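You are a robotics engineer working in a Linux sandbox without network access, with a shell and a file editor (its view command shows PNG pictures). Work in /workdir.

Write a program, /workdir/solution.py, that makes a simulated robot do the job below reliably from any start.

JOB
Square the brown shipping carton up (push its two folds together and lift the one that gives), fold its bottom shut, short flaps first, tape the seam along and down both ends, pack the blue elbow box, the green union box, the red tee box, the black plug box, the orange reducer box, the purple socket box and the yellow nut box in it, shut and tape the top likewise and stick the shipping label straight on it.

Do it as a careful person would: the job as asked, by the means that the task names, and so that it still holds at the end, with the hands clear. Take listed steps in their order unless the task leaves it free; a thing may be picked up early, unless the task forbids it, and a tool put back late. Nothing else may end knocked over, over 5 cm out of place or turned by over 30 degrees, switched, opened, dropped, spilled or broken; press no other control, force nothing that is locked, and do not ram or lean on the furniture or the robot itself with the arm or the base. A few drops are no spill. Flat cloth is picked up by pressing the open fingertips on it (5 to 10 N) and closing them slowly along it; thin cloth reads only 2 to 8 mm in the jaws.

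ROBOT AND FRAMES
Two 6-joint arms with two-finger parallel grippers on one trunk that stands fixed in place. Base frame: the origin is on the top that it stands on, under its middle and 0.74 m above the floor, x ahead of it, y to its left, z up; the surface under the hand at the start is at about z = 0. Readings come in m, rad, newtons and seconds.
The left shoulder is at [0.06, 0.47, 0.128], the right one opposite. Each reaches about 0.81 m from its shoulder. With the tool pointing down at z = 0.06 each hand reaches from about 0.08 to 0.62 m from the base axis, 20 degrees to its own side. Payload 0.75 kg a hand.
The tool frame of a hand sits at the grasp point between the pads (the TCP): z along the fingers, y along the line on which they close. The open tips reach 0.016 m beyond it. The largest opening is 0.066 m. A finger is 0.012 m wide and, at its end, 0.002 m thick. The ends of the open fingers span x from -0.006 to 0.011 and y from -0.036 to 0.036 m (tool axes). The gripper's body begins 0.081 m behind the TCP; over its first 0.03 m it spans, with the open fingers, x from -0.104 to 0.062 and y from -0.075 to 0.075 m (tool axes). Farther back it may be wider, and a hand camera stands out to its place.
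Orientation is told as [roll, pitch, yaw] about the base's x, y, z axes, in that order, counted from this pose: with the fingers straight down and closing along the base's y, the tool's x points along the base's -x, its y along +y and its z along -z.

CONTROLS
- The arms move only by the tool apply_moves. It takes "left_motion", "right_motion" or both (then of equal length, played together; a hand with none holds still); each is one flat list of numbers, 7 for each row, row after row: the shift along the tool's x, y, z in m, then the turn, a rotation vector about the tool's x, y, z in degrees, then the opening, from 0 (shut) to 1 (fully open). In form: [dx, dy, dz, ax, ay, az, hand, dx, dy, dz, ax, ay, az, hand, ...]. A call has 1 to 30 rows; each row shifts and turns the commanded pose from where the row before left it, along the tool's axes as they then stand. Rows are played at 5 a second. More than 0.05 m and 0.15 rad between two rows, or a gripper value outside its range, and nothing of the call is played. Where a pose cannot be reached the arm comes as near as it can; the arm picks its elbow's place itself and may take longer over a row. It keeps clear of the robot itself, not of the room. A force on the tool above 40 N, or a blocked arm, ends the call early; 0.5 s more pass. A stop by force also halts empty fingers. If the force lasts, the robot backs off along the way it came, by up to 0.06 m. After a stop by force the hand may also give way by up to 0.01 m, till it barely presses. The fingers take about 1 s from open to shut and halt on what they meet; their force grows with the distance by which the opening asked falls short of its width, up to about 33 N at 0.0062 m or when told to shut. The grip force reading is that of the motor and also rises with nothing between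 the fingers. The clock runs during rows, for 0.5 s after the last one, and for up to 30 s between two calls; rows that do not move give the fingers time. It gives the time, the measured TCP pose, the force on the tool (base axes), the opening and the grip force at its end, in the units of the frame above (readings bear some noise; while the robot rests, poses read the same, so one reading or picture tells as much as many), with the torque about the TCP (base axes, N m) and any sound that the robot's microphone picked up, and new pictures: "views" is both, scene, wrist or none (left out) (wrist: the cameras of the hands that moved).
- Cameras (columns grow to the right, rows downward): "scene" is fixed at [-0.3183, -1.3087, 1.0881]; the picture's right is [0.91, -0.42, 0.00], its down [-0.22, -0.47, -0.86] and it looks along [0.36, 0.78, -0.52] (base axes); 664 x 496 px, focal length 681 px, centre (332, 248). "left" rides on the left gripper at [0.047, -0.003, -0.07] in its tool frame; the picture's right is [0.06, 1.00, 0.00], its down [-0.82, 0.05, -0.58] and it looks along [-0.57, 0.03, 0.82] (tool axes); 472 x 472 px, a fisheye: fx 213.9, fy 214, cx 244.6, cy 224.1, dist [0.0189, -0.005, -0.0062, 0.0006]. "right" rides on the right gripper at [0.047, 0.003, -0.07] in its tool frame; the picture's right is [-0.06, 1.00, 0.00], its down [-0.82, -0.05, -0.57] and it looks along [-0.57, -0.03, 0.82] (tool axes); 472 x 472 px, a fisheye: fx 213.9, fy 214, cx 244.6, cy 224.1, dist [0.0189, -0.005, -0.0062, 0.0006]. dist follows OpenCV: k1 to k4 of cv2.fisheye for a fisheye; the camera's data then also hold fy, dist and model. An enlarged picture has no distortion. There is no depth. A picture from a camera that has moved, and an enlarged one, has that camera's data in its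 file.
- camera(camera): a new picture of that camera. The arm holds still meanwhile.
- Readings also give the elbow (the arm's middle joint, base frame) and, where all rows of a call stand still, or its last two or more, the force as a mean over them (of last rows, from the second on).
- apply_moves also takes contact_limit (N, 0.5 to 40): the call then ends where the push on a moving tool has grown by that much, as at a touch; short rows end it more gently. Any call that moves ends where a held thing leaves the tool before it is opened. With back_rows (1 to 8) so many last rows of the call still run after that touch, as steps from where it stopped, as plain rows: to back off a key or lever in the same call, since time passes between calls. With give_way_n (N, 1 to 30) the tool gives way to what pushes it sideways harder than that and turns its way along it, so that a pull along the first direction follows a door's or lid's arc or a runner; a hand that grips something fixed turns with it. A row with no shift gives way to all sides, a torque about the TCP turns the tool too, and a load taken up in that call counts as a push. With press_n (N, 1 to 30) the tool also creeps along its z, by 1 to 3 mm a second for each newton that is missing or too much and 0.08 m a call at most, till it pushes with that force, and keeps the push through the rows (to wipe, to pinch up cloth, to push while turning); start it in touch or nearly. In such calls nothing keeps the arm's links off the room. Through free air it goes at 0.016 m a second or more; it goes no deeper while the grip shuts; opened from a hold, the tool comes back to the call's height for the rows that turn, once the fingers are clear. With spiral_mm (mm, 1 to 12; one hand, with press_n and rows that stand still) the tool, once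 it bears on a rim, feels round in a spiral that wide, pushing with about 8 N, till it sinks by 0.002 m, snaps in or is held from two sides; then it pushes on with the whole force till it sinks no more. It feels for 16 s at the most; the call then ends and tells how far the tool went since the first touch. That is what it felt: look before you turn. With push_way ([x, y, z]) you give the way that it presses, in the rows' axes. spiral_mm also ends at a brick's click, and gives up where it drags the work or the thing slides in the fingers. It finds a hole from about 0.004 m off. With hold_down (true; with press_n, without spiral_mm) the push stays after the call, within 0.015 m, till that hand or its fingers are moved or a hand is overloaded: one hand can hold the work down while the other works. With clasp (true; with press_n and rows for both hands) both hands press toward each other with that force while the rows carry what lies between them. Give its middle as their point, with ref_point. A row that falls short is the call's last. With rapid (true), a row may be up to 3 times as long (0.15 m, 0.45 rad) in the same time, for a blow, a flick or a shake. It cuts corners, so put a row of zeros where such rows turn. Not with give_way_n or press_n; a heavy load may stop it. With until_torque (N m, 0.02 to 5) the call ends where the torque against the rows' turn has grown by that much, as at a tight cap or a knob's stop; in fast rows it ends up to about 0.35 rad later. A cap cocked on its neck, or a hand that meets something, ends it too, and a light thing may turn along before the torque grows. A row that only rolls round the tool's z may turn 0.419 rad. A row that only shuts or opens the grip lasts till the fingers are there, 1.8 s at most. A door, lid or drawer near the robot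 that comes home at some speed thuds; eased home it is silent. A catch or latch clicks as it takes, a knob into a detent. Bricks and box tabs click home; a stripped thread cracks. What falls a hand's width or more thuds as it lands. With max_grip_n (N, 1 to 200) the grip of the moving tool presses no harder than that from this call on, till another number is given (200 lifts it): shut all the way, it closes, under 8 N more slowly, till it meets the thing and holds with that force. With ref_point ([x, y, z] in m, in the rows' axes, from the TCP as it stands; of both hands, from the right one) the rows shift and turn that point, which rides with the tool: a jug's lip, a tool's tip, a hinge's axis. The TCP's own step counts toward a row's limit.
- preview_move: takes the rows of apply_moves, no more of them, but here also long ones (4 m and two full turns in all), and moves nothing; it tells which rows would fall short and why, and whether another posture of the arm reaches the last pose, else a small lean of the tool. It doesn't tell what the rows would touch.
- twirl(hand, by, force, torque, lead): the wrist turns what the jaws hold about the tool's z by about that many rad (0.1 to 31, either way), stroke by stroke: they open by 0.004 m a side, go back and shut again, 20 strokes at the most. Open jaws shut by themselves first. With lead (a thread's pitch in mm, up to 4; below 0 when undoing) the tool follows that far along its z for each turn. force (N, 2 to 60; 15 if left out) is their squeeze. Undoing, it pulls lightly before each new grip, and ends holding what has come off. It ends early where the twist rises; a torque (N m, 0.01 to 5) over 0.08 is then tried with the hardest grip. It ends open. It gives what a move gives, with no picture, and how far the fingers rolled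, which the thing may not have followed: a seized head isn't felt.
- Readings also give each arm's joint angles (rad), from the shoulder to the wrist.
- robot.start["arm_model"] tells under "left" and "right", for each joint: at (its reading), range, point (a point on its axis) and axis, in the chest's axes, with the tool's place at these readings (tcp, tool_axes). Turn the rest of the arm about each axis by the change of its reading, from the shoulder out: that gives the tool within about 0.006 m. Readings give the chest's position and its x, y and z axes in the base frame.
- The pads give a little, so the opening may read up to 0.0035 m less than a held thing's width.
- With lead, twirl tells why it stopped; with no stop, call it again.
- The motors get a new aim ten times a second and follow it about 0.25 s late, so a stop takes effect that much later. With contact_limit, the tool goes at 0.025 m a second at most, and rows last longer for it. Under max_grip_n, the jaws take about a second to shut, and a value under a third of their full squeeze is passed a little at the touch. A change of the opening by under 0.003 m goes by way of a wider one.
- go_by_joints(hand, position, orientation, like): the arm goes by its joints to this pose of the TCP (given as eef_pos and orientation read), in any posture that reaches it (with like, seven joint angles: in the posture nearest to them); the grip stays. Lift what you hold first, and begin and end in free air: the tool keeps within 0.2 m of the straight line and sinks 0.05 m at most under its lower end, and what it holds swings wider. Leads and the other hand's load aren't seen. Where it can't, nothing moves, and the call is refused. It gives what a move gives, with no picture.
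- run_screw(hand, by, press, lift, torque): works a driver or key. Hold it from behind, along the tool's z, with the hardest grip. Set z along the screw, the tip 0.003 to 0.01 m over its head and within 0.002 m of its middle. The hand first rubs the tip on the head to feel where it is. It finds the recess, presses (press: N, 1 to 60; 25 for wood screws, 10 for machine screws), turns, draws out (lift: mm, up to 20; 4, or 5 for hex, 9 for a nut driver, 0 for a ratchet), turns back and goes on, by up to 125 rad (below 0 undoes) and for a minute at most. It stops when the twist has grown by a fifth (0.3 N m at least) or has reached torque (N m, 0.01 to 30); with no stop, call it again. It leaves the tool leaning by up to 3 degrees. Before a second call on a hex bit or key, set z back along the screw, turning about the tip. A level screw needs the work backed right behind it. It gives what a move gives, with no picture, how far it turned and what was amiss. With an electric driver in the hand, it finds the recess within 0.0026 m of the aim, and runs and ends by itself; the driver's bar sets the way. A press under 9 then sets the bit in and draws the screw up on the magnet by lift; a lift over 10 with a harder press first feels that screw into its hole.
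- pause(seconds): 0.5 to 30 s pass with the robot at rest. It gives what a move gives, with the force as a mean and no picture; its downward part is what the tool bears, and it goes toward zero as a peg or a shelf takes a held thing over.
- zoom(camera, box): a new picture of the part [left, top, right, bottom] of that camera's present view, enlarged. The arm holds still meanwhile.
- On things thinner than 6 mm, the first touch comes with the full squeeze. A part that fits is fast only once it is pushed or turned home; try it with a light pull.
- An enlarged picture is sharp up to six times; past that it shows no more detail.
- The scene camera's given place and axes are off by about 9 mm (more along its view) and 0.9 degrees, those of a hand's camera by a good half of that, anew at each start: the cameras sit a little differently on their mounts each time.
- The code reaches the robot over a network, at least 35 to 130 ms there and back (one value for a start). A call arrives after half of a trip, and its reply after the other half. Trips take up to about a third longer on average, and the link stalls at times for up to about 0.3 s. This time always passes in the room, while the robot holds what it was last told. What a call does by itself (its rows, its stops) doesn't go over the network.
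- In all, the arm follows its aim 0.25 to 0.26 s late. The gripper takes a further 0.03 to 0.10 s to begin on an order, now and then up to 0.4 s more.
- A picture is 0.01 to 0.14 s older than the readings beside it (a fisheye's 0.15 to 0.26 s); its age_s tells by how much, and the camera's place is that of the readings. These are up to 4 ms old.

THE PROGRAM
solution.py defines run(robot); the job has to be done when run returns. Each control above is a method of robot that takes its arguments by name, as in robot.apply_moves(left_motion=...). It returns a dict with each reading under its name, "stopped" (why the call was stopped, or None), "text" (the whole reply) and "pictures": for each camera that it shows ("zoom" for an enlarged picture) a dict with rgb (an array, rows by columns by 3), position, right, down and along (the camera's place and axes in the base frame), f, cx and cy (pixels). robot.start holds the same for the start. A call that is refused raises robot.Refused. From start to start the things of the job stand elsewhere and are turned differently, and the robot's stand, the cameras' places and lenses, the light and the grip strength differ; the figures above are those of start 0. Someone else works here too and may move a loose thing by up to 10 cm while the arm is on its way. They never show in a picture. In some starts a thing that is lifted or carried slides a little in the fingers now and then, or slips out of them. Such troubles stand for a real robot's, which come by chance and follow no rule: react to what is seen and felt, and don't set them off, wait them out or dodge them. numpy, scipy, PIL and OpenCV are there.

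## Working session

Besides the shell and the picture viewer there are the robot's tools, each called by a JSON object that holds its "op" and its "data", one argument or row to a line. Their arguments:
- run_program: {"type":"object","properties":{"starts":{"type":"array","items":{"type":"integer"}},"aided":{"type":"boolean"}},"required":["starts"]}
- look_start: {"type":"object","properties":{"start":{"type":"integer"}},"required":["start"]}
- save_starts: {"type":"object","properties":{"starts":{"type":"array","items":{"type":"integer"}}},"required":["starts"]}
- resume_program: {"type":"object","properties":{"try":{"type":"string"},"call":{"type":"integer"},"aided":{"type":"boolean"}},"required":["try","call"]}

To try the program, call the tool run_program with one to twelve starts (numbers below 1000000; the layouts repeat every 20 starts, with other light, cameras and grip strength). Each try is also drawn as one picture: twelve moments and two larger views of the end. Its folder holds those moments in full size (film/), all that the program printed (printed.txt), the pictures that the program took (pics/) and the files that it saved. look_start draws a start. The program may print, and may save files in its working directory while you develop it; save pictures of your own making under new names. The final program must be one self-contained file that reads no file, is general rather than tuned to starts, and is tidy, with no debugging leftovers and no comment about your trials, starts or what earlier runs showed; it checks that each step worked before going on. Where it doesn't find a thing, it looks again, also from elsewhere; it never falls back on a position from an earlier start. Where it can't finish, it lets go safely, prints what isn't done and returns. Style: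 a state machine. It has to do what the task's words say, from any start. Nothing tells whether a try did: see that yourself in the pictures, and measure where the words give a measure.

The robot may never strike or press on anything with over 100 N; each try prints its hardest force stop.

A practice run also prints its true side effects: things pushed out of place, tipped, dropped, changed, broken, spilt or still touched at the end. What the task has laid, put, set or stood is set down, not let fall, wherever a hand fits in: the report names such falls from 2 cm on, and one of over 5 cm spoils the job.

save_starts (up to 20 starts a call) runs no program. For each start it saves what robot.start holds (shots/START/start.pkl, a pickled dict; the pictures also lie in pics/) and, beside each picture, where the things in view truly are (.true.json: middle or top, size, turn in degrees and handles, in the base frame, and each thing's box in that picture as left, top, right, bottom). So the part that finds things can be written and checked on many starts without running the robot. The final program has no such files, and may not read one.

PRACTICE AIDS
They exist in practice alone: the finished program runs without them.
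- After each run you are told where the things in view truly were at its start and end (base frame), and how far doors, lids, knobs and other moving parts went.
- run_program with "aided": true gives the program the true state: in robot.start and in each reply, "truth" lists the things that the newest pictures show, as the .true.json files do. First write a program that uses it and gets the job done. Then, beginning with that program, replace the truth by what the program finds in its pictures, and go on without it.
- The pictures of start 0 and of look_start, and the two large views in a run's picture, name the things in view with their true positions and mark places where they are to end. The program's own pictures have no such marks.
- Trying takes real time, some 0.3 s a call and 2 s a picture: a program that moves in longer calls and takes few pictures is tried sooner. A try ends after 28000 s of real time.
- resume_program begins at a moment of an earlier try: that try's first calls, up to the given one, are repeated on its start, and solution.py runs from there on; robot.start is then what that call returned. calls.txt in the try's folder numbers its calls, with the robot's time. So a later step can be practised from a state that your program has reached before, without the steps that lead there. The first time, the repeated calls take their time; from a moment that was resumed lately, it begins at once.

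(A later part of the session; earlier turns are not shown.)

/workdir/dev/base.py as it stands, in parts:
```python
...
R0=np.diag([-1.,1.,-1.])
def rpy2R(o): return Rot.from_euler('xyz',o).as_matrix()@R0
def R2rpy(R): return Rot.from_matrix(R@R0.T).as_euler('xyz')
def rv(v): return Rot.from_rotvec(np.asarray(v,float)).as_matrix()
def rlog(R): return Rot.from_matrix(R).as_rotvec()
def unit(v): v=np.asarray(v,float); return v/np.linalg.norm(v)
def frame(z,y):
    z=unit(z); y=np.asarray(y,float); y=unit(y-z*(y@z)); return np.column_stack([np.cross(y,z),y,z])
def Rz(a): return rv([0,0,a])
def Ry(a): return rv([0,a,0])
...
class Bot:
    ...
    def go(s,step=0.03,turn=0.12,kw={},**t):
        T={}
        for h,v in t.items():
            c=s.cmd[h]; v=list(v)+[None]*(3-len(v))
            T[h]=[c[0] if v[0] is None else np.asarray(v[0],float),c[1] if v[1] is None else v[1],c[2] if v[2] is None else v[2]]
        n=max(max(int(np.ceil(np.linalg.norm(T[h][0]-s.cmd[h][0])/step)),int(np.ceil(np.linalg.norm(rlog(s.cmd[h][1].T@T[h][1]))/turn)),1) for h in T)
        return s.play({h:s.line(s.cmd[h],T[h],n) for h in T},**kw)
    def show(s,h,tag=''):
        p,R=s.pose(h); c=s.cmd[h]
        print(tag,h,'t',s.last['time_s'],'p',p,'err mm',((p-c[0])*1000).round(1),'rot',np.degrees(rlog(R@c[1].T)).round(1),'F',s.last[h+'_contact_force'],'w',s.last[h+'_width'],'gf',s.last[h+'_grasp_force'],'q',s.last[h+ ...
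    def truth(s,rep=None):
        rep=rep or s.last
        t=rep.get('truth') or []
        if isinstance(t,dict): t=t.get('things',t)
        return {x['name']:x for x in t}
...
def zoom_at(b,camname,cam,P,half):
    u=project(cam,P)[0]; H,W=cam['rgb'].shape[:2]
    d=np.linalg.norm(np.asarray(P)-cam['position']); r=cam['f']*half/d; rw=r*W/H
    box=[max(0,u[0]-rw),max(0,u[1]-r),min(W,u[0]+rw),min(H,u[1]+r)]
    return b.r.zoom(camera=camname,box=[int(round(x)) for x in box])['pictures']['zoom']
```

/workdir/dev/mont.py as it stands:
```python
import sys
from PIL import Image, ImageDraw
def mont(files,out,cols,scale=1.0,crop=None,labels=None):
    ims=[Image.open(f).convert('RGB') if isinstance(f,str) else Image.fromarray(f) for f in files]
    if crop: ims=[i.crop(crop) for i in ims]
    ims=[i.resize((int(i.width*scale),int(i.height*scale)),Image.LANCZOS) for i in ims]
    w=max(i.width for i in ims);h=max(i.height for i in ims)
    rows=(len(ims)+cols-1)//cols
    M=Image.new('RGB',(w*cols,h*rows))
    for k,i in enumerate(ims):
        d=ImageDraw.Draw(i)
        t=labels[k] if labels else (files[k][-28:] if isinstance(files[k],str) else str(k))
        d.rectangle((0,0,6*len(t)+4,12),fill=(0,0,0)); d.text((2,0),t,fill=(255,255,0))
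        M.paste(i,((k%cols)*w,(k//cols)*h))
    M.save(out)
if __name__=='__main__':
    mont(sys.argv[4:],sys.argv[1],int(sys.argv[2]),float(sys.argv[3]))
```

{"op": "run_program", "data": {
  "starts": [2],
  "aided": true
}}

```text
start 2: the program ran to its end; ended at 16 s after 24 calls; force stops 0; side effects: none; picture: runs/003_start2/film.png
truly, at the start (base frame, m): brown shipping carton middle [0.307, 0.112, 0.002], turned -79.0 degrees; blue elbow box middle [0.214, 0.41, 0.018], turned -96.0 degrees; brown shipping carton inside top [0.263, 0.104, 0.079], turned -79.0 degrees; green union box middle [0.561, 0.32, 0.018], turned 167.0 degrees; red tee box middle [0.405, 0.283, 0.018], turned 99.0 degrees; black plug box middle [0.303, 0.304, 0.018], turned -114.0 degrees; orange reducer box middle [0.426, 0.385, 0.018], turned -32.0 degrees; purple socket box middle [0.118, 0.233, 0.018], turned -48.0 degrees; yellow nut box middle [0.39, 0.498, 0.018], turned 64.0 degrees; shipping label middle [0.34, -0.22, 0.075], turned -94.0 degrees; red tape gun middle [0.337, -0.429, 0.029], turned 22.0 degrees; label feeder middle [0.366, -0.222, 0.038], turned -94.0 degrees; brown shipping carton left wall middle [0.3, 0.147, 0.008], turned to 2.0 degrees (shut 90.0, open 0.0); brown shipping carton left top flap middle [0.384, 0.163, 0.008], turned to 0.0 degrees (shut 90.0, open 0.0); brown shipping carton left bottom flap middle [0.217, 0.131, 0.008], turned to 0.0 degrees (shut 90.0, open 0.0); brown shipping carton front top flap middle [0.394, 0.129, 0.002], turned to 0.0 degrees (shut 90.0, open 0.0)
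truly, at the end (base frame, m): brown shipping carton middle [0.307, 0.112, 0.002], turned -79.0 degrees; blue elbow box middle [0.214, 0.41, 0.018], turned -96.0 degrees; brown shipping carton inside top [0.263, 0.104, 0.079], turned -79.0 degrees; green union box middle [0.561, 0.32, 0.018], turned 167.0 degrees; red tee box middle [0.405, 0.283, 0.018], turned 99.0 degrees; black plug box middle [0.303, 0.304, 0.018], turned -114.0 degrees; orange reducer box middle [0.426, 0.385, 0.018], turned -32.0 degrees; purple socket box middle [0.118, 0.233, 0.018], turned -48.0 degrees; yellow nut box middle [0.39, 0.498, 0.018], turned 64.0 degrees; shipping label middle [0.34, -0.22, 0.075], turned -94.0 degrees; label feeder middle [0.366, -0.222, 0.038], turned -94.0 degrees; red tape gun middle [0.337, -0.429, 0.029], turned 22.0 degrees; brown shipping carton right bottom flap middle [0.259, -0.085, 0.004], turned to -0.0 degrees (shut 90.0, open 0.0); brown shipping carton back bottom flap middle [0.248, -0.052, 0.011], turned to 0.0 degrees (shut 90.0, open 0.0); brown shipping carton back wall middle [0.335, -0.035, 0.011], turned to 178.0 degrees (shut 90.0, open 0.0); brown shipping carton back top flap middle [0.423, -0.018, 0.011], turned to 0.0 degrees (shut 90.0, open 0.0)
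truly, parts that move: brown shipping carton left wall turns from 90 (shut) to 0 (open) degrees: 2 at the start, 2 to 2 on the way, 2 at the end; brown shipping carton left top flap turns from 90 (shut) to 0 (open) degrees: 0 at the start, 0 to 0 on the way, 0 at the end; brown shipping carton left bottom flap turns from 90 (shut) to 0 (open) degrees: 0 at the start, 0 to 0 on the way, 0 at the end; brown shipping carton front top flap turns from 90 (shut) to 0 (open) degrees: 0 at the start, 0 to 0 on the way, 0 at the end; brown shipping carton right bottom flap turns from 90 (shut) to 0 (open) degrees: -0 at the start, -0 to -0 on the way, -0 at the end; brown shipping carton right top flap turns from 90 (shut) to 0 (open) degrees: -0 at the start, -0 to -0 on the way, -0 at the end; brown shipping carton back bottom flap turns from 90 (shut) to 0 (open) degrees: 0 at the start, 0 to 0 on the way, 0 at the end; brown shipping carton back wall turns from 90 (shut) to 0 (open) degrees: 178 at the start, 178 to 178 on the way, 178 at the end
<class 'list'> [{'name': 'brown shipping carton', 'centre': [0.307, 0.112, 0.002], 'size': [0.22, 0.101, 0.004], 'yaw': -79.0, 'tilt': 0, 'foot_top_z': [0.0, 0.004]}, {'name': 'blue elbow box', 'centre': [0.214, 0.4
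start right t 0.0 p [ 0.3959 -0.4696  0.2046] err mm [0. 0. 0.] rot [0. 0. 0.] F [0.2, 0.5, 0.7] w 0.0658 gf 0.0 q [0.002, -0.068, 0.0, 1.728, -0.002, 1.491, 0.002]
still right t 0.8 p [ 0.3958 -0.4697  0.2046] err mm [-0.1 -0.1  0. ] rot [-0.1 -0.   0. ] F [3.4, -0.1, 2.3] w 0.0658 gf 0.1 q [0.002, -0.068, 0.0, 1.728, -0.003, 1.491, 0.002]
still right t 1.6 p [ 0.3958 -0.4697  0.2046] err mm [-0.1 -0.1  0. ] rot [-0.1 -0.   0. ] F [2.0, -1.8, 1.5] w 0.0658 gf 0.0 q [0.002, -0.068, 0.0, 1.728, -0.003, 1.491, 0.002]
still right t 2.4 p [ 0.3958 -0.4697  0.2046] err mm [-0.1 -0.1  0. ] rot [-0.1 -0.   0. ] F [2.4, -0.7, 1.7] w 0.0658 gf 0.0 q [0.002, -0.068, 0.0, 1.728, -0.003, 1.491, 0.002]
 right t 4.0 p [ 0.4266 -0.3941  0.1951] err mm [-0.8 -2.6  0.4] rot [-0.2 -0.4 -0.1] F [-16.1, -3.1, -5.6] w 0.0658 gf 0.0 q [0.157, 0.456, 0.0, 1.152, 0.103, 2.126, 0.188]
 cam [ 0.429  -0.3918  0.2792] [ 0.0092 -0.0383 -0.9993]
 right t 6.3 p [ 0.4284 -0.5005  0.1401] err mm [0.3 1.4 0.7] rot [-0.5 -0.2 -0.3] F [-16.3, 6.0, -1.1] w 0.0658 gf 0.1 q [-0.293, 0.592, 0.0, 1.272, 0.466, 2.108, -0.483]
 cam [ 0.431  -0.5594  0.2015] [ 0.0039  0.678  -0.7351]
 right t 9.1 p [ 0.4307 -0.3337  0.1695] err mm [  2.6 -44.7  -9.9] rot [17.  -1.   0.2] F [-22.2, -8.6, -8.5] w 0.0658 gf 0.0 q [0.367, 0.593, 0.0, 1.031, -0.033, 2.175, 0.454]
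 cam [ 0.4322 -0.3072  0.2486] [ 0.0185 -0.3309 -0.9435]
 right t 10.3 p [ 0.4335 -0.3396  0.1663] err mm [-59.8  51.9  -6.6] rot [-15.  -24.2   3.3] F [-18.7, -6.6, -7.2] w 0.0658 gf 0.1 q [0.342, 0.602, 0.0, 1.028, -0.012, 2.173, 0.421]
 cam [ 0.4365 -0.3156  0.2467] [-0.0003 -0.2964 -0.9551]
 right t 12.9 p [ 0.2506 -0.5293  0.1253] err mm [-38.4  33.8 -39.5] rot [-14.7 -22.5   3.9] F [10.4, -4.3, 1.4] w 0.0658 gf 0.0 q [-0.445, -0.178, 0.0, 2.189, 0.143, 1.545, -0.806]
 cam [ 0.2281 -0.5658  0.1977] [ 0.2939  0.4164 -0.8603]
 right t 15.5 p [ 0.256  -0.2913  0.0631] err mm [-44.2  19.5 -97.7] rot [-15.4 -23.1   3.8] F [-8.7, -5.5, 0.2] w 0.0658 gf 0.0 q [0.405, -0.134, 0.0, 2.391, 0.557, 0.965, -0.271]
 cam [ 0.2242 -0.3332  0.1284] [ 0.4084  0.4887 -0.771 ]
```

```bash
cd /workdir; ls runs/003_start2/pics/*.png | tr '\n' ' '; python3 dev/mont.py tmp/m1.png 3 1.2 $(ls runs/003_start2/pics/*zoom.png | head -6);  python3 dev/mont.py tmp/m2.png 3 1.0 $(ls runs/003_start2/pics/*zoom.png | tail -3)
```

```text
runs/003_start2/pics/000_left.png runs/003_start2/pics/000_right.png runs/003_start2/pics/000_scene.png runs/003_start2/pics/005_right.png runs/003_start2/pics/006_zoom.png runs/003_start2/pics/009_right.png runs/003_start2/pics/010_zoom.png runs/003_start2/pics/012_right.png runs/003_start2/pics/013_zoom.png runs/003_start2/pics/015_right.png runs/003_start2/pics/016_zoom.png runs/003_start2/pics/019_right.png runs/003_start2/pics/020_zoom.png runs/003_start2/pics/022_right.png runs/003_start2/pics/023_zoom.png runs/003_start2/pics/024_zoom.png runs/003_start2/pics/025_zoom.png runs/003_start2/pics/026_zoom.png 
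```

View /workdir/tmp/m1.png

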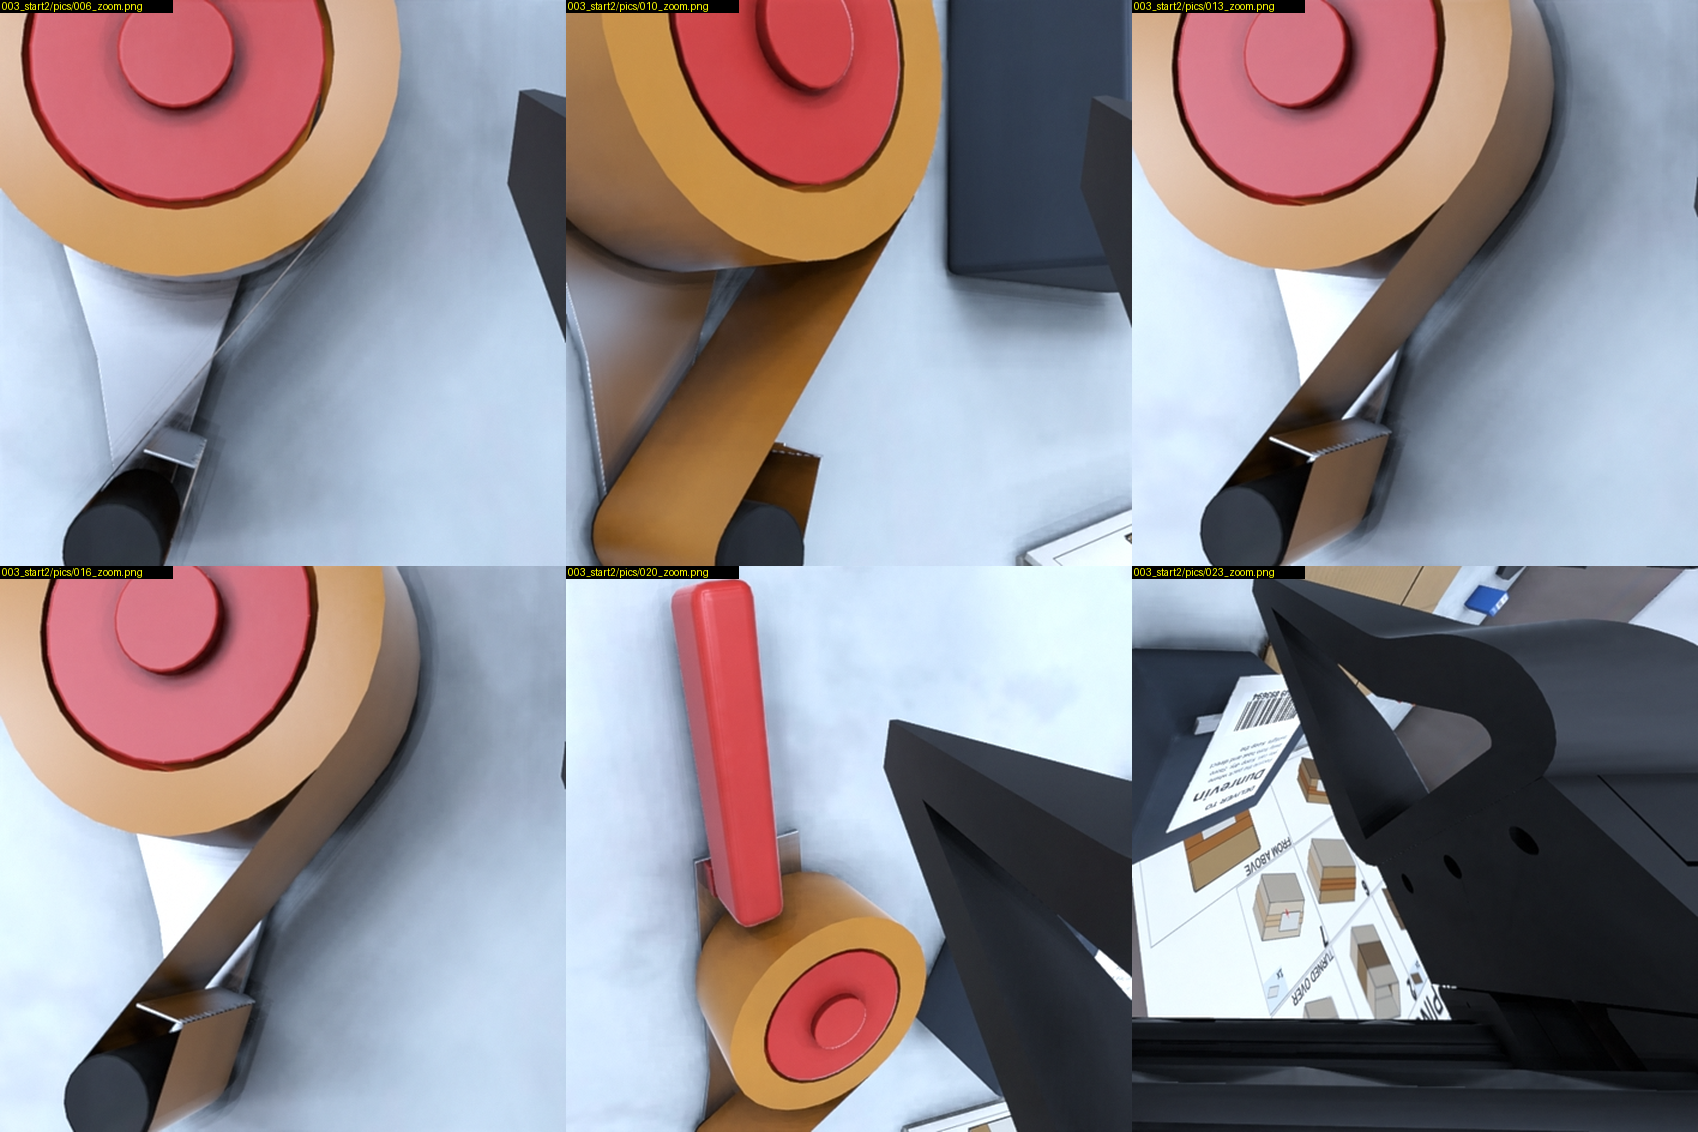

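View /workdir/tmp/m2.png

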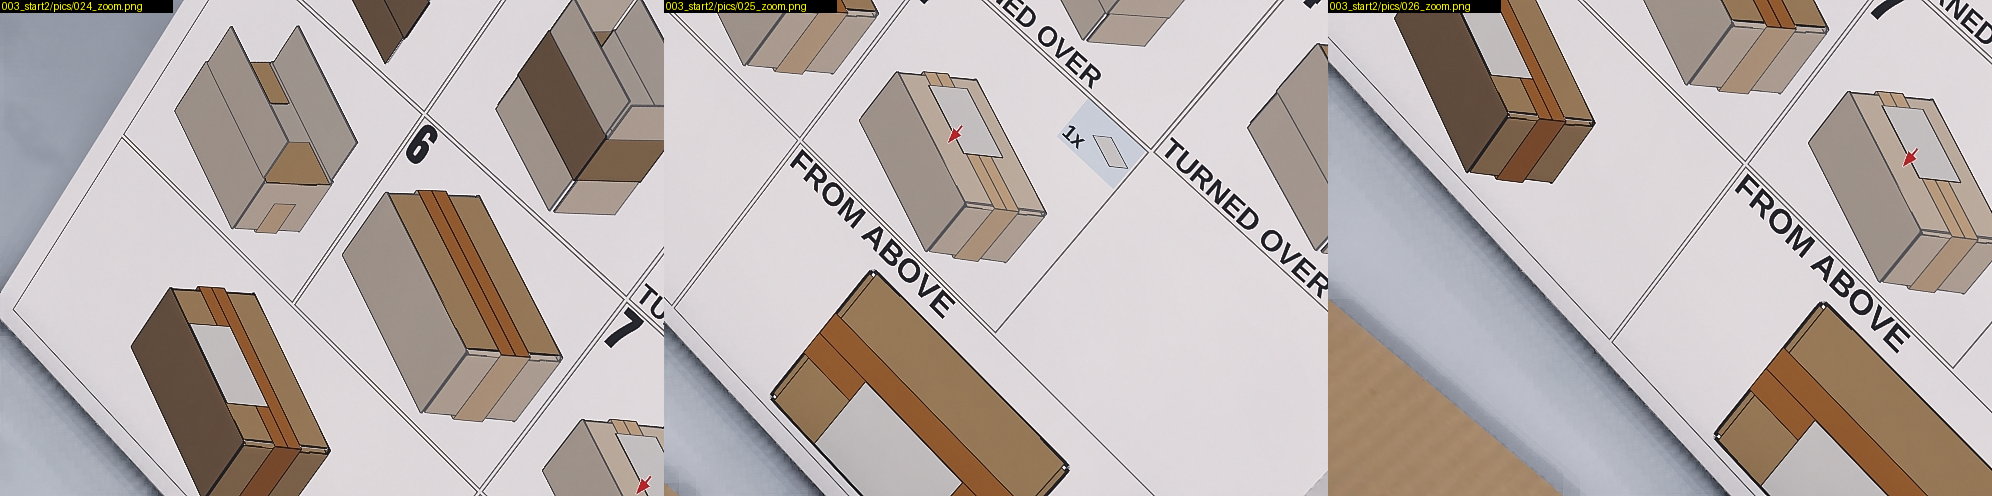

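```bash
cd /workdir
cat >> dev/base.py <<'E'
UP,FORE,HAND=np.hypot(0.0596,0.3),0.3,0.1997
BEND=np.arctan2(0.0596,0.3)
SIDE={'left':1,'right':-1}
LO=np.array([-3.054,-1.815,0.035,-3.054,-1.832,-3.054]); HI=np.array([3.054,1.2217,3.106,3.054,2.199,3.054])
def shoulder(h): return np.array([0.06,0.47*SIDE[h],0.128])
def q_read(h,q7):
    q=np.array(q7,float)[[0,1,3,4,5,6]]
    if h=='left': q[[0,3,5]]*=-1
    return q
def q_write(h,q):
    q=np.array(q,float)
    if h=='left': q[[0,3,5]]*=-1
    return [q[0],q[1],0.0,q[2],q[3],q[4],q[5]]
def fk(h,q,full=False):
    S=shoulder(h); R1=Rz(q[0]); R2=R1@Ry(q[1]); E=S+R2@np.array([0.0596,0,0.3]); R3=R2@Ry(q[2]); W=E+R3[:,2]*FORE
    R4=R3@Rz(q[3]); R5=R4@Ry(q[4]); R=R5@Rz(q[5]); p=W+R[:,2]*HAND
    if full: return p,R,[S,S,E,W,W,W],[R1[:,2],R2[:,1],R3[:,1],R4[:,2],R5[:,1],R[:,2]]
    return p,R
def ik(h,p,R,near=None):
    W=np.asarray(p)-R[:,2]*HAND-shoulder(h); r=np.hypot(W[0],W[1]); d=np.hypot(r,W[2])
    if d>UP+FORE-0.002 or d<0.05: return None
    q0=np.arctan2(W[1],W[0]); e=np.arccos((d*d-UP*UP-FORE*FORE)/(2*UP*FORE))
    q1=np.arctan2(r,W[2])-np.arctan2(FORE*np.sin(e),UP+FORE*np.cos(e))-BEND; q2=e+BEND
    M=(Rz(q0)@Ry(q1+q2)).T@R
    a=np.arctan2(M[1,2],M[0,2]); b=np.arccos(np.clip(M[2,2],-1,1)); c=np.arctan2(M[2,1],-M[2,0])
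    wrap=lambda x:(x+np.pi)%(2*np.pi)-np.pi
    S=[np.array([q0,q1,q2,a,b,c]),np.array([q0,q1,q2,wrap(a+np.pi),-b,wrap(c+np.pi)])]
    if near is None: return S[0]
    return min(S,key=lambda q:np.abs(q-near).sum())
def margin(q): return -1 if q is None else min((q-LO).min(),(HI-q).min())
def _check(s,ways):
    for h,w in ways.items():
        q=q_read(h,s.last[h+'_joint angles'])
        for k,(p,R,g) in enumerate(w):
            n=ik(h,p,R,q)
            if margin(n)<0.01 or np.abs(n-q).max()>1.2: print('IK PROBLEM',h,k,p,n,q); raise RuntimeError('ik')
            q=n
_play=Bot.play
def _p(s,ways,**kw): _check(s,ways); return _play(s,ways,**kw)
Bot.play=_p
def _jump(s,h,p,R,like=None):
    q=ik(h,p,R,like); assert margin(q)>0,(h,p,q)
    s.last=s.r.go_by_joints(hand=h,position=[float(x) for x in p],orientation=[float(x) for x in R2rpy(R)],like=[float(x) for x in q_write(h,q)])
    s.cmd[h][:2]=np.array(p,float),R
    if s.last['stopped']: print('STOP',s.last['stopped'])
Bot.jump=_jump
def _state(s,tag='',cam='scene',short=True):
    r=s.r.camera(camera=cam); T=s.truth(r)
    c=T.get('brown shipping carton')
    print(tag,'t=%.1f'%s.last['time_s'],c and (c['centre'],c['yaw'],c['tilt']),T.get('brown shipping carton inside',{}).get('top'),{n[22:].replace(' flap','').replace('bottom','B').replace('top','T').replace('wall','W'):t['now'] for n,t in T.items() if 'now' in t})
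    return T
Bot.state=_state
E
python3 - <<'E'
import sys; sys.path.insert(0,'/workdir/dev')
from base import *
for i in (0,1,7):
    d=pickle.load(open(f'/workdir/shots/{i}/start.pkl','rb'))
    for h in SIDE:
        q=q_read(h,d['arm_model'][h]['at']); p,R=fk(h,q)
        print(h,(p-d[h+'_eef_pos'])*1000,np.degrees(rlog(R.T@rpy2R(d[h+'_orientation']))),ik(h,p,R)-q)
E
cat > dev/e2.py <<'E'
def tipR(lean_dir,lean,ydir):
    z=np.array([0,0,-1.])*np.cos(lean)+unit(lean_dir)*np.sin(lean)
    return frame(z,ydir)
def run(robot):
    b=Bot(robot); T=b.truth(); c=T['brown shipping carton']
    u=Rz(c['yaw']*D)@np.array([1.,0,0]); v=np.array([-u[1],u[0],0]); C0=np.array([*c['centre'][:2],0]); Z=np.array([0,0,1.])
    A=C0-0.11*u; B=C0+0.11*u; C=C0+0.26*u
    RL=tipR(u,25*D,v); RR=tipR(-u,25*D,-v)
    tip=lambda P,R:P-R[:,2]*0.016
    b.jump('left',tip(A-0.02*u+0.08*Z,RL),RL); b.jump('right',tip(C+0.025*u+0.08*Z,RR),RR)
    b.show('left'); b.show('right')
    for z in (0.02,0.01,0.005,0.0,-0.005,-0.01,-0.01):
        b.go(left=(tip(A-0.02*u+z*Z,RL),),right=(tip(C+0.025*u+z*Z,RR),))
        b.show('left',z); b.show('right',z)
    for z in (-0.005,0.0,0.003):
        b.go(left=(tip(A-0.02*u+z*Z,RL),),right=(tip(C+0.025*u+z*Z,RR),))
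        b.show('left',z); b.show('right',z)
    sc=robot.start['pictures']['scene']
    zoom_at(b,'scene',sc,A+0.08*Z,0.13)
    b.go(left=(tip(A-0.006*u+0.002*Z,RL),),right=(tip(C+0.008*u+0.002*Z,RR),),step=0.005)
    for d in (0.003,-0.002,-0.007,-0.012):
        b.go(right=(tip(C+d*u+0.002*Z,RR),),step=0.005); b.show('left',d); b.show('right',d); b.state(d)
    for a in (10,20,35,50,70,90):
        P=B+0.138*(np.cos(a*D)*u+np.sin(a*D)*Z)
        b.go(right=(tip(P,RR),),step=0.008); b.show('left',a); b.show('right',a); b.state(a)
E
cat dev/base.py dev/e2.py > solution.py
```

```text
left [-0.0457 -0.018   0.0238] [-0.0039  0.0245 -0.0776] [-0.  0.  0. -0.  0. -0.]
right [ 0.2001  0.0519 -0.1023] [ 0.0088 -0.0776  0.0448] [ 0. -0.  0. -0. -0.  0.]
left [ 0.0776 -0.3117  0.1751] [ 0.0048 -0.0663 -0.1159] [-0. -0.  0.  0. -0. -0.]
right [-0.0438  0.0313  0.0639] [-0.0335 -0.1064  0.0081] [ 0. -0.  0. -0. -0.  0.]
left [-0.1059 -0.022   0.0246] [ 0.043   0.0054 -0.0589] [ 0. -0.  0.  0.  0.  0.]
right [-0.0127  0.0705  0.0354] [ 0.0061 -0.0648  0.0971] [-0. -0.  0. -0. -0. -0.]
```

{"op": "run_program", "data": {
  "starts": [4],
  "aided": true
}}

```text
start 4: the program ran to its end; ended at 29 s after 34 calls; force stops 1, the hardest at 40 N; side effects: none; picture: runs/004_start4/film.png
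truly, at the start (base frame, m): brown shipping carton middle [0.308, 0.052, 0.002], turned -83.0 degrees; blue elbow box middle [0.357, 0.365, 0.018], turned 173.0 degrees; brown shipping carton inside top [0.263, 0.047, 0.079], turned -83.0 degrees; green union box middle [0.259, 0.45, 0.018], turned -59.0 degrees; red tee box middle [0.125, 0.249, 0.018], turned -162.0 degrees; black plug box middle [0.062, 0.328, 0.018], turned -2.0 degrees; orange reducer box middle [0.221, 0.338, 0.018], turned -26.0 degrees; purple socket box middle [0.484, 0.371, 0.018], turned -23.0 degrees; yellow nut box middle [0.349, 0.243, 0.018], turned 74.0 degrees; shipping label middle [0.102, -0.268, 0.075], turned -58.0 degrees; red tape gun middle [0.375, -0.471, 0.029], turned -7.0 degrees; label feeder middle [0.124, -0.254, 0.038], turned -58.0 degrees; brown shipping carton right wall middle [0.329, -0.132, 0.004], turned to 2.0 degrees (shut 90.0, open 0.0); brown shipping carton right top flap middle [0.413, -0.122, 0.004], turned to -0.0 degrees (shut 90.0, open 0.0); brown shipping carton right bottom flap middle [0.245, -0.141, 0.004], turned to -0.0 degrees (shut 90.0, open 0.0); brown shipping carton back wall middle [0.325, -0.097, 0.011], turned to 178.0 degrees (shut 90.0, open 0.0)
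truly, at the end (base frame, m): brown shipping carton middle [0.309, 0.064, 0.002], turned -85.0 degrees; blue elbow box middle [0.357, 0.365, 0.018], turned 173.0 degrees; brown shipping carton inside top [0.265, 0.06, 0.079], turned -85.0 degrees; green union box middle [0.259, 0.45, 0.018], turned -59.0 degrees; red tee box middle [0.125, 0.249, 0.018], turned -162.0 degrees; black plug box middle [0.062, 0.328, 0.018], turned -2.0 degrees; orange reducer box middle [0.221, 0.338, 0.018], turned -26.0 degrees; purple socket box middle [0.484, 0.371, 0.018], turned -23.0 degrees; yellow nut box middle [0.349, 0.247, 0.018], turned 74.0 degrees; shipping label middle [0.102, -0.268, 0.075], turned -58.0 degrees; brown shipping carton left wall middle [0.306, 0.099, 0.008], turned to 2.0 degrees (shut 90.0, open 0.0); brown shipping carton left bottom flap middle [0.222, 0.091, 0.008], turned to 0.0 degrees (shut 90.0, open 0.0); brown shipping carton left top flap middle [0.391, 0.106, 0.008], turned to 0.0 degrees (shut 90.0, open 0.0); brown shipping carton front bottom flap middle [0.221, 0.056, 0.002], turned to 0.0 degrees (shut 90.0, open 0.0); brown shipping carton back wall middle [0.322, -0.086, 0.011], turned to 178.0 degrees (shut 90.0, open 0.0); brown shipping carton front top flap middle [0.398, 0.071, 0.002], turned to 0.0 degrees (shut 90.0, open 0.0)
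truly, parts that move: brown shipping carton right wall turns from 90 (shut) to 0 (open) degrees: 2 at the start, 2 to 2 on the way, 2 at the end; brown shipping carton right top flap turns from 90 (shut) to 0 (open) degrees: -0 at the start, -0 to -0 on the way, -0 at the end; brown shipping carton right bottom flap turns from 90 (shut) to 0 (open) degrees: -0 at the start, -0 to -0 on the way, -0 at the end; brown shipping carton back wall turns from 90 (shut) to 0 (open) degrees: 178 at the start, 178 to 178 on the way, 178 at the end; brown shipping carton left wall turns from 90 (shut) to 0 (open) degrees: 2 at the start, 2 to 2 on the way, 2 at the end; brown shipping carton left top flap turns from 90 (shut) to 0 (open) degrees: 0 at the start, 0 to 0 on the way, 0 at the end; brown shipping carton left bottom flap turns from 90 (shut) to 0 (open) degrees: 0 at the start, 0 to 0 on the way, 0 at the end; brown shipping carton front top flap turns from 90 (shut) to 0 (open) degrees: 0 at the start, 0 to 0 on the way, 0 at the end
-0.2  0.4 -0.2] rot [0.  0.  0.1] F [1.4, -2.0, -0.1] w 0.0658 gf 0.0 q [0.738, 0.122, 0.0, 2.264, 0.611, 0.497, -1.236]
20 right t 21.3 p [ 0.336  -0.1979  0.0492] err mm [ -2.   -5.3 -12.5] rot [-1.   1.3 -0.3] F [-0.6, -1.1, -9.4] w 0.0661 gf 0.0 q [0.586, 0.168, 0.0, 2.053, 0.531, 0.817, -1.428]
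20 t=21.3 ([0.309, 0.064, 0.002], -85.0, 0) [0.265, 0.06, 0.079] {'left W': 2.0, 'right W': 2.0, 'left B': 0.0, 'right T': -0.0, 'back W': 178.0, 'left T': 0.0}
35 left t 23.0 p [0.2929 0.1836 0.019 ] err mm [-0.2  0.4 -0.2] rot [ 0.  -0.   0.2] F [0.6, -1.5, 1.4] w 0.0658 gf 0.1 q [0.738, 0.122, 0.0, 2.264, 0.611, 0.497, -1.236]
35 right t 23.0 p [ 0.3342 -0.1811  0.0809] err mm [ -1.8  -5.  -12.8] rot [-1.   1.2 -0.3] F [-0.9, -0.9, -9.4] w 0.0661 gf 0.1 q [0.63, 0.131, 0.0, 1.977, 0.478, 0.899, -1.312]
35 t=23.0 ([0.309, 0.064, 0.002], -85.0, 0) [0.265, 0.06, 0.079] {'left W': 2.0, 'right W': 2.0, 'left B': 0.0, 'back W': 178.0, 'left T': 0.0, 'right T': -0.0}
50 left t 24.7 p [0.2929 0.1837 0.019 ] err mm [-0.2  0.5 -0.2] rot [ 0.  -0.   0.2] F [1.1, -0.3, 0.6] w 0.0658 gf 0.0 q [0.738, 0.122, 0.0, 2.264, 0.613, 0.497, -1.236]
50 right t 24.7 p [ 0.3329 -0.1567  0.1071] err mm [ -0.1  -4.8 -13.1] rot [-1.2  1.2 -0.3] F [0.8, -0.8, -7.7] w 0.0661 gf 0.0 q [0.686, 0.131, 0.0, 1.88, 0.436, 0.965, -1.201]
50 t=24.7 ([0.309, 0.064, 0.002], -85.0, 0) [0.265, 0.06, 0.079] {'left W': 2.0, 'right W': 2.0, 'left B': 0.0, 'back W': 178.0, 'left T': 0.0, 'right T': -0.0}
70 left t 26.6 p [0.2929 0.1837 0.019 ] err mm [-0.2  0.5 -0.2] rot [-0.   0.1  0.2] F [0.5, -2.0, 0.9] w 0.0658 gf 0.0 q [0.738, 0.122, 0.0, 2.264, 0.613, 0.497, -1.236]
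70 right t 26.6 p [ 0.3287 -0.1147  0.1446] err mm [ 0.7 -4.   0.4] rot [ 0.  -0.4 -0.2] F [-9.4, -10.3, -3.7] w 0.0661 gf 0.0 q [0.778, 0.145, 0.0, 1.73, 0.389, 1.023, -1.059]
70 t=26.6 ([0.309, 0.064, 0.002], -85.0, 0) [0.265, 0.06, 0.079] {'left W': 2.0, 'left B': 0.0, 'left T': 0.0, 'back W': 178.0, 'right W': 2.0, 'front B': 0.0}
90 left t 28.6 p [0.2929 0.1837 0.019 ] err mm [-0.2  0.5 -0.2] rot [-0.   0.1  0.2] F [0.7, -0.6, 0.5] w 0.0658 gf 0.1 q [0.738, 0.122, 0.0, 2.264, 0.613, 0.497, -1.236]
90 right t 28.6 p [ 0.3236 -0.0677  0.1532] err mm [ 1.4 -3.8  0.7] rot [-0.1 -0.4 -0.3] F [-9.1, -12.2, -3.9] w 0.0661 gf 0.1 q [0.866, 0.237, 0.0, 1.571, 0.351, 1.054, -0.939]
90 t=28.6 ([0.309, 0.064, 0.002], -85.0, 0) [0.265, 0.06, 0.079] {'left W': 2.0, 'left B': 0.0, 'left T': 0.0, 'front B': 0.0, 'back W': 178.0, 'front T': 0.0}
```

```bash
cd /workdir; cut -c1-135 runs/004_start4/printed.txt | head -42; python3 dev/mont.py tmp/m1.png 3 0.9 $(ls runs/004_start4/pics/*.png | sed -n '4,6p')
```

```text
 left t 3.8 p [0.2917 0.1892 0.0943] err mm [ 0.4  1.5 -0.2] rot [0.1 0.1 0.3] F [1.2, -0.6, 7.5] w 0.0661 gf 0.0 q [0.728, -0.065, 0.0
 right t 3.8 p [ 0.344  -0.2394  0.095 ] err mm [ 0.4 -1.8  0.5] rot [-0.5  0.3 -0.1] F [2.1, -0.3, 6.7] w 0.066 gf 0.0 q [0.466, 0.035
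0.02 left t 5.0 p [0.2917 0.1878 0.0344] err mm [ 0.4  0.1 -0.1] rot [-0.1 -0.  -0. ] F [1.7, -0.4, 7.0] w 0.0661 gf 0.1 q [0.73, 0.072
0.02 right t 5.0 p [ 0.3433 -0.2387  0.035 ] err mm [-0.3 -1.1  0.5] rot [-0.2  0.1 -0.2] F [1.8, -0.3, 6.2] w 0.066 gf 0.2 q [0.468, 0
0.01 left t 5.8 p [0.2917 0.1876 0.026 ] err mm [ 0.4 -0.1  1.5] rot [-0.2 -0.2 -0.3] F [1.9, -1.8, 7.5] w 0.0659 gf 0.0 q [0.731, 0.09
0.01 right t 5.8 p [ 0.3438 -0.2384  0.0254] err mm [ 0.2 -0.8  0.9] rot [-0.2  0.1 -0.1] F [3.2, 0.3, 6.5] w 0.066 gf 0.0 q [0.468, 0.
0.005 left t 6.6 p [0.2924 0.1853 0.0235] err mm [ 1.1 -2.4  4. ] rot [-0.5 -0.7 -0.6] F [0.3, -2.3, 10.4] w 0.0659 gf 0.1 q [0.733, 0.
0.005 right t 6.6 p [ 0.3431 -0.2384  0.0199] err mm [-0.5 -0.8  0.4] rot [-0.2  0.2  0.1] F [0.8, 0.1, 5.7] w 0.066 gf 0.1 q [0.468, 0
0.0 left t 7.5 p [0.2931 0.1838 0.0214] err mm [ 1.8 -3.9  6.9] rot [-0.8 -1.2 -1. ] F [1.6, -3.7, 12.9] w 0.0657 gf 0.0 q [0.735, 0.11
0.0 right t 7.5 p [ 0.3442 -0.2382  0.0161] err mm [ 0.6 -0.6  1.6] rot [-0.2  0.1 -0.1] F [2.8, -0.9, 8.3] w 0.0659 gf 0.1 q [0.468, 0
-0.005 left t 8.3 p [0.2938 0.1827 0.0194] err mm [ 2.5 -5.   9.9] rot [-1.  -1.5 -1.4] F [0.3, -1.0, 22.1] w 0.0656 gf 0.0 q [0.737, 0
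-0.005 right t 8.3 p [ 0.3446 -0.2383  0.0157] err mm [ 1.  -0.7  6.2] rot [ 0.1 -0.2 -0. ] F [-1.4, -5.6, 21.6] w 0.0645 gf 0.2 q [0.4
-0.01 left t 9.1 p [0.294  0.1827 0.0194] err mm [ 2.7 -5.  14.9] rot [-1.5 -1.6 -1.4] F [-2.5, 7.0, 34.4] w 0.0662 gf 0.0 q [0.733, 0.
-0.01 right t 9.1 p [ 0.345  -0.2381  0.0152] err mm [ 1.4 -0.5 10.7] rot [ 0.6 -0.6 -0. ] F [-5.1, -11.2, 32.9] w 0.0637 gf 0.1 q [0.4
-0.01 left t 9.9 p [0.294  0.1827 0.0193] err mm [ 2.7 -5.  14.8] rot [-1.5 -1.6 -1.4] F [-2.6, 8.3, 34.7] w 0.0662 gf 0.0 q [0.733, 0.
-0.01 right t 9.9 p [ 0.345  -0.2381  0.0152] err mm [ 1.4 -0.5 10.7] rot [ 0.7 -0.5 -0.1] F [-6.0, -10.0, 32.3] w 0.0637 gf 0.1 q [0.4
-0.005 left t 10.7 p [0.294  0.183  0.0193] err mm [ 2.7 -4.7  9.8] rot [-1.4 -1.4 -0.9] F [-1.6, 2.4, 20.7] w 0.0662 gf 0.1 q [0.735, 
-0.005 right t 10.7 p [ 0.3446 -0.238   0.0153] err mm [ 1.  -0.4  5.8] rot [ 0.6 -0.5 -0. ] F [-6.4, -8.6, 20.9] w 0.0644 gf 0.1 q [0.
0.0 left t 11.5 p [0.2938 0.1832 0.0194] err mm [ 2.5 -4.5  4.9] rot [-1.1 -1.2 -0.5] F [-0.3, -5.8, 7.6] w 0.0661 gf 0.1 q [0.737, 0.1
0.0 right t 11.5 p [ 0.3442 -0.2383  0.0157] err mm [ 0.6 -0.7  1.2] rot [ 0.3 -0.3 -0.1] F [-6.0, -3.8, 9.5] w 0.0659 gf 0.1 q [0.466,
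0.003 left t 12.3 p [0.2931 0.1846 0.0194] err mm [ 1.8 -3.1  1.9] rot [-0.7 -0.9 -0.2] F [1.6, -5.2, 4.3] w 0.0658 gf 0.1 q [0.737, 0.
0.003 right t 12.3 p [ 0.3441 -0.2382  0.0159] err mm [ 0.5 -0.6 -1.6] rot [ 0.  -0.3 -0.1] F [-4.2, -1.5, 1.5] w 0.066 gf 0.0 q [0.468
STOP stopped in row 4 (left hand): the force on the tool passed its limit at 40 N (the readings are from after the stop); the commanded
0.003 left t 15.4 p [0.293  0.1833 0.0192] err mm [-0.1  0.1  0. ] rot [0.  0.  0.1] F [2.2, -3.0, -0.1] w 0.0658 gf 0.0 q [0.74, 0.122
0.003 right t 15.4 p [ 0.3385 -0.2198  0.0174] err mm [-2.4 -4.   0.9] rot [-0.2  0.3  0. ] F [-8.3, -6.5, 1.6] w 0.0661 gf 0.0 q [0.52
0.003 t=15.4 ([0.308, 0.052, 0.002], -83.0, 0) [0.263, 0.047, 0.079] {'right W': 2.0, 'left W': 2.0, 'right T': -0.0, 'back W': 178.0, 
-0.002 left t 16.4 p [0.293  0.1833 0.0191] err mm [-0.1  0.1 -0.1] rot [0.  0.  0.1] F [1.7, -1.8, -0.1] w 0.0658 gf 0.1 q [0.74, 0.12
-0.002 right t 16.4 p [ 0.3385 -0.2153  0.0186] err mm [-1.8 -4.5  2.1] rot [-0.  -0.1  0.1] F [-9.3, -7.4, 2.9] w 0.0661 gf 0.0 q [0.5
-0.002 t=16.4 ([0.308, 0.055, 0.002], -84.0, 0) [0.264, 0.051, 0.079] {'right W': 2.0, 'left W': 2.0, 'right T': -0.0, 'back W': 178.0,
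-0.007 left t 17.5 p [0.2929 0.1834 0.0191] err mm [-0.2  0.2 -0.1] rot [0.  0.  0.1] F [0.4, -2.0, -0.2] w 0.0658 gf 0.0 q [0.74, 0.12
-0.007 right t 17.5 p [ 0.3381 -0.2094  0.0185] err mm [-1.6 -3.6  2. ] rot [ 0.1  0.  -0. ] F [-9.1, -8.4, 1.8] w 0.0661 gf 0.1 q [0.5
-0.007 t=17.5 ([0.309, 0.061, 0.002], -85.0, 0) [0.265, 0.057, 0.079] {'right W': 2.0, 'left W': 2.0, 'right T': -0.0, 'left B': 0.0, '
-0.012 left t 18.4 p [0.2929 0.1835 0.019 ] err mm [-0.2  0.3 -0.2] rot [0.  0.  0.1] F [1.7, -1.3, 1.1] w 0.0658 gf 0.1 q [0.74, 0.122
-0.012 right t 18.4 p [ 0.3381 -0.2055  0.018 ] err mm [-0.9 -4.6  1.5] rot [-0.1 -0.1  0.1] F [-8.5, -9.4, 2.5] w 0.0661 gf 0.1 q [0.5
-0.012 t=18.4 ([0.31, 0.064, 0.002], -85.0, 0) [0.265, 0.06, 0.079] {'left W': 2.0, 'right W': 2.0, 'right T': -0.0, 'left B': 0.0, 'ba
10 left t 19.7 p [0.2929 0.1836 0.019 ] err mm [-0.2  0.4 -0.2] rot [0.  0.  0.1] F [1.2, -2.1, 0.7] w 0.0658 gf 0.0 q [0.738, 0.122, 0
10 right t 19.7 p [ 0.3362 -0.2046  0.0271] err mm [ -2.6  -5.8 -11.4] rot [-1.   1.3 -0.3] F [-1.1, 0.1, -9.8] w 0.0661 gf 0.1 q [0.57
10 t=19.7 ([0.309, 0.064, 0.002], -85.0, 0) [0.265, 0.06, 0.079] {'left W': 2.0, 'right W': 2.0, 'left B': 0.0, 'right T': -0.0, 'back 
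20 left t 21.3 p [0.2929 0.1836 0.019 ] err mm [-0.2  0.4 -0.2] rot [0.  0.  0.1] F [1.4, -2.0, -0.1] w 0.0658 gf 0.0 q [0.738, 0.122, 
20 right t 21.3 p [ 0.336  -0.1979  0.0492] err mm [ -2.   -5.3 -12.5] rot [-1.   1.3 -0.3] F [-0.6, -1.1, -9.4] w 0.0661 gf 0.0 q [0.5
20 t=21.3 ([0.309, 0.064, 0.002], -85.0, 0) [0.265, 0.06, 0.079] {'left W': 2.0, 'right W': 2.0, 'left B': 0.0, 'right T': -0.0, 'back 
35 left t 23.0 p [0.2929 0.1836 0.019 ] err mm [-0.2  0.4 -0.2] rot [ 0.  -0.   0.2] F [0.6, -1.5, 1.4] w 0.0658 gf 0.1 q [0.738, 0.122
```

View /workdir/tmp/m1.png

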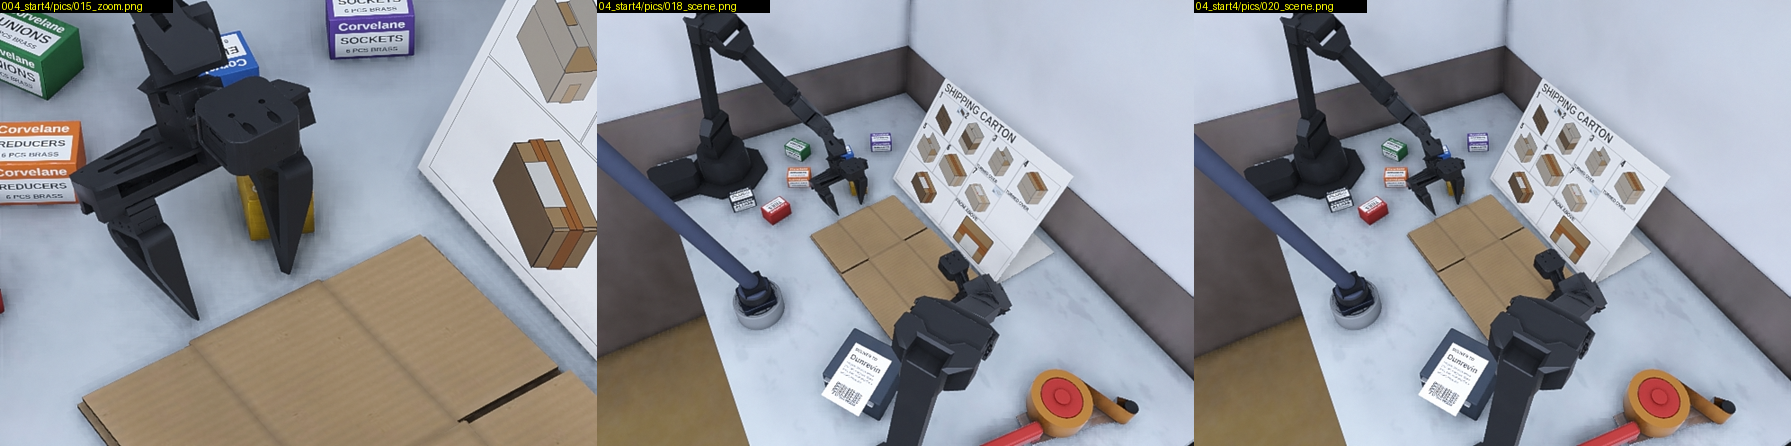

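```bash
cd /workdir; grep STOP runs/004_start4/printed.txt; cat > dev/e3.py <<'E'
def run(robot):
    b=Bot(robot); T=b.truth(); c=T['brown shipping carton']
    rng=np.random.default_rng(int(c['centre'][0]*1000)); log=[]; pics=[]
    u=Rz(c['yaw']*D)@np.array([1.,0,0]); M=np.array(c['centre'])+0.075*u
    b.go(left=([0.3,0.47,0.3],),right=([0.3,-0.47,0.3],))
    for h in ('right','left'):
        s=SIDE[h]; n=0
        while n<14:
            p=np.array([rng.uniform(0.18,0.42),s*rng.uniform(0.0,0.25),rng.uniform(0.12,0.33)])
            R=rv([rng.uniform(-0.2,1.1)*-s,rng.uniform(-0.7,0.5),0])@Rz(rng.uniform(-2,2))@R0
            q=ik(h,p,R)
            if margin(q)<0.15 or abs(q[4])<0.4: continue
            cp=p+R@np.array([0.047,0,-0.07]); al=R@np.array([-0.57,0,0.82])
            if unit(M-cp)@al<0.85 or (p+R@np.array([-0.104,0,-0.1]))[2]<0.12 or (p+R@np.array([-0.104,0,-0.1]))[0]>0.48: continue
            try: b.jump(h,p,R,q)
            except robot.Refused as e: continue
            n+=1
            for k in range(3):
                q0=ik(h,*b.cmd[h][:2],q)
                dq=rng.choice([-1,1],6)*rng.uniform(0.06,0.1,6)*[1,0.8,0.8,1,1,1]
                p1,R1=fk(h,q+dq*(0.5 if k%2 else -0.5) if k else q+dq)
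                try: b.go(**{h:(p1,R1)})
                except RuntimeError: continue
                log.append((h,q0,ik(h,p1,R1,q),{k:v for k,v in b.last.items() if k not in('pictures','truth')}))
            r=robot.pause(seconds=0.5)
            pic=robot.camera(camera=h)['pictures'][h]
            pics.append((h,{k:v for k,v in r.items() if k not in('pictures','truth')},pic))
        b.jump(h,[0.3,0.47*s,0.3],R0)
    pickle.dump((log,pics,robot.start['truth']),open('cal.pkl','wb'))
E
cat dev/base.py dev/e3.py > solution.py
```

```text
STOP stopped in row 4 (left hand): the force on the tool passed its limit at 40 N (the readings are from after the stop); the commanded pose is now the measured one
```

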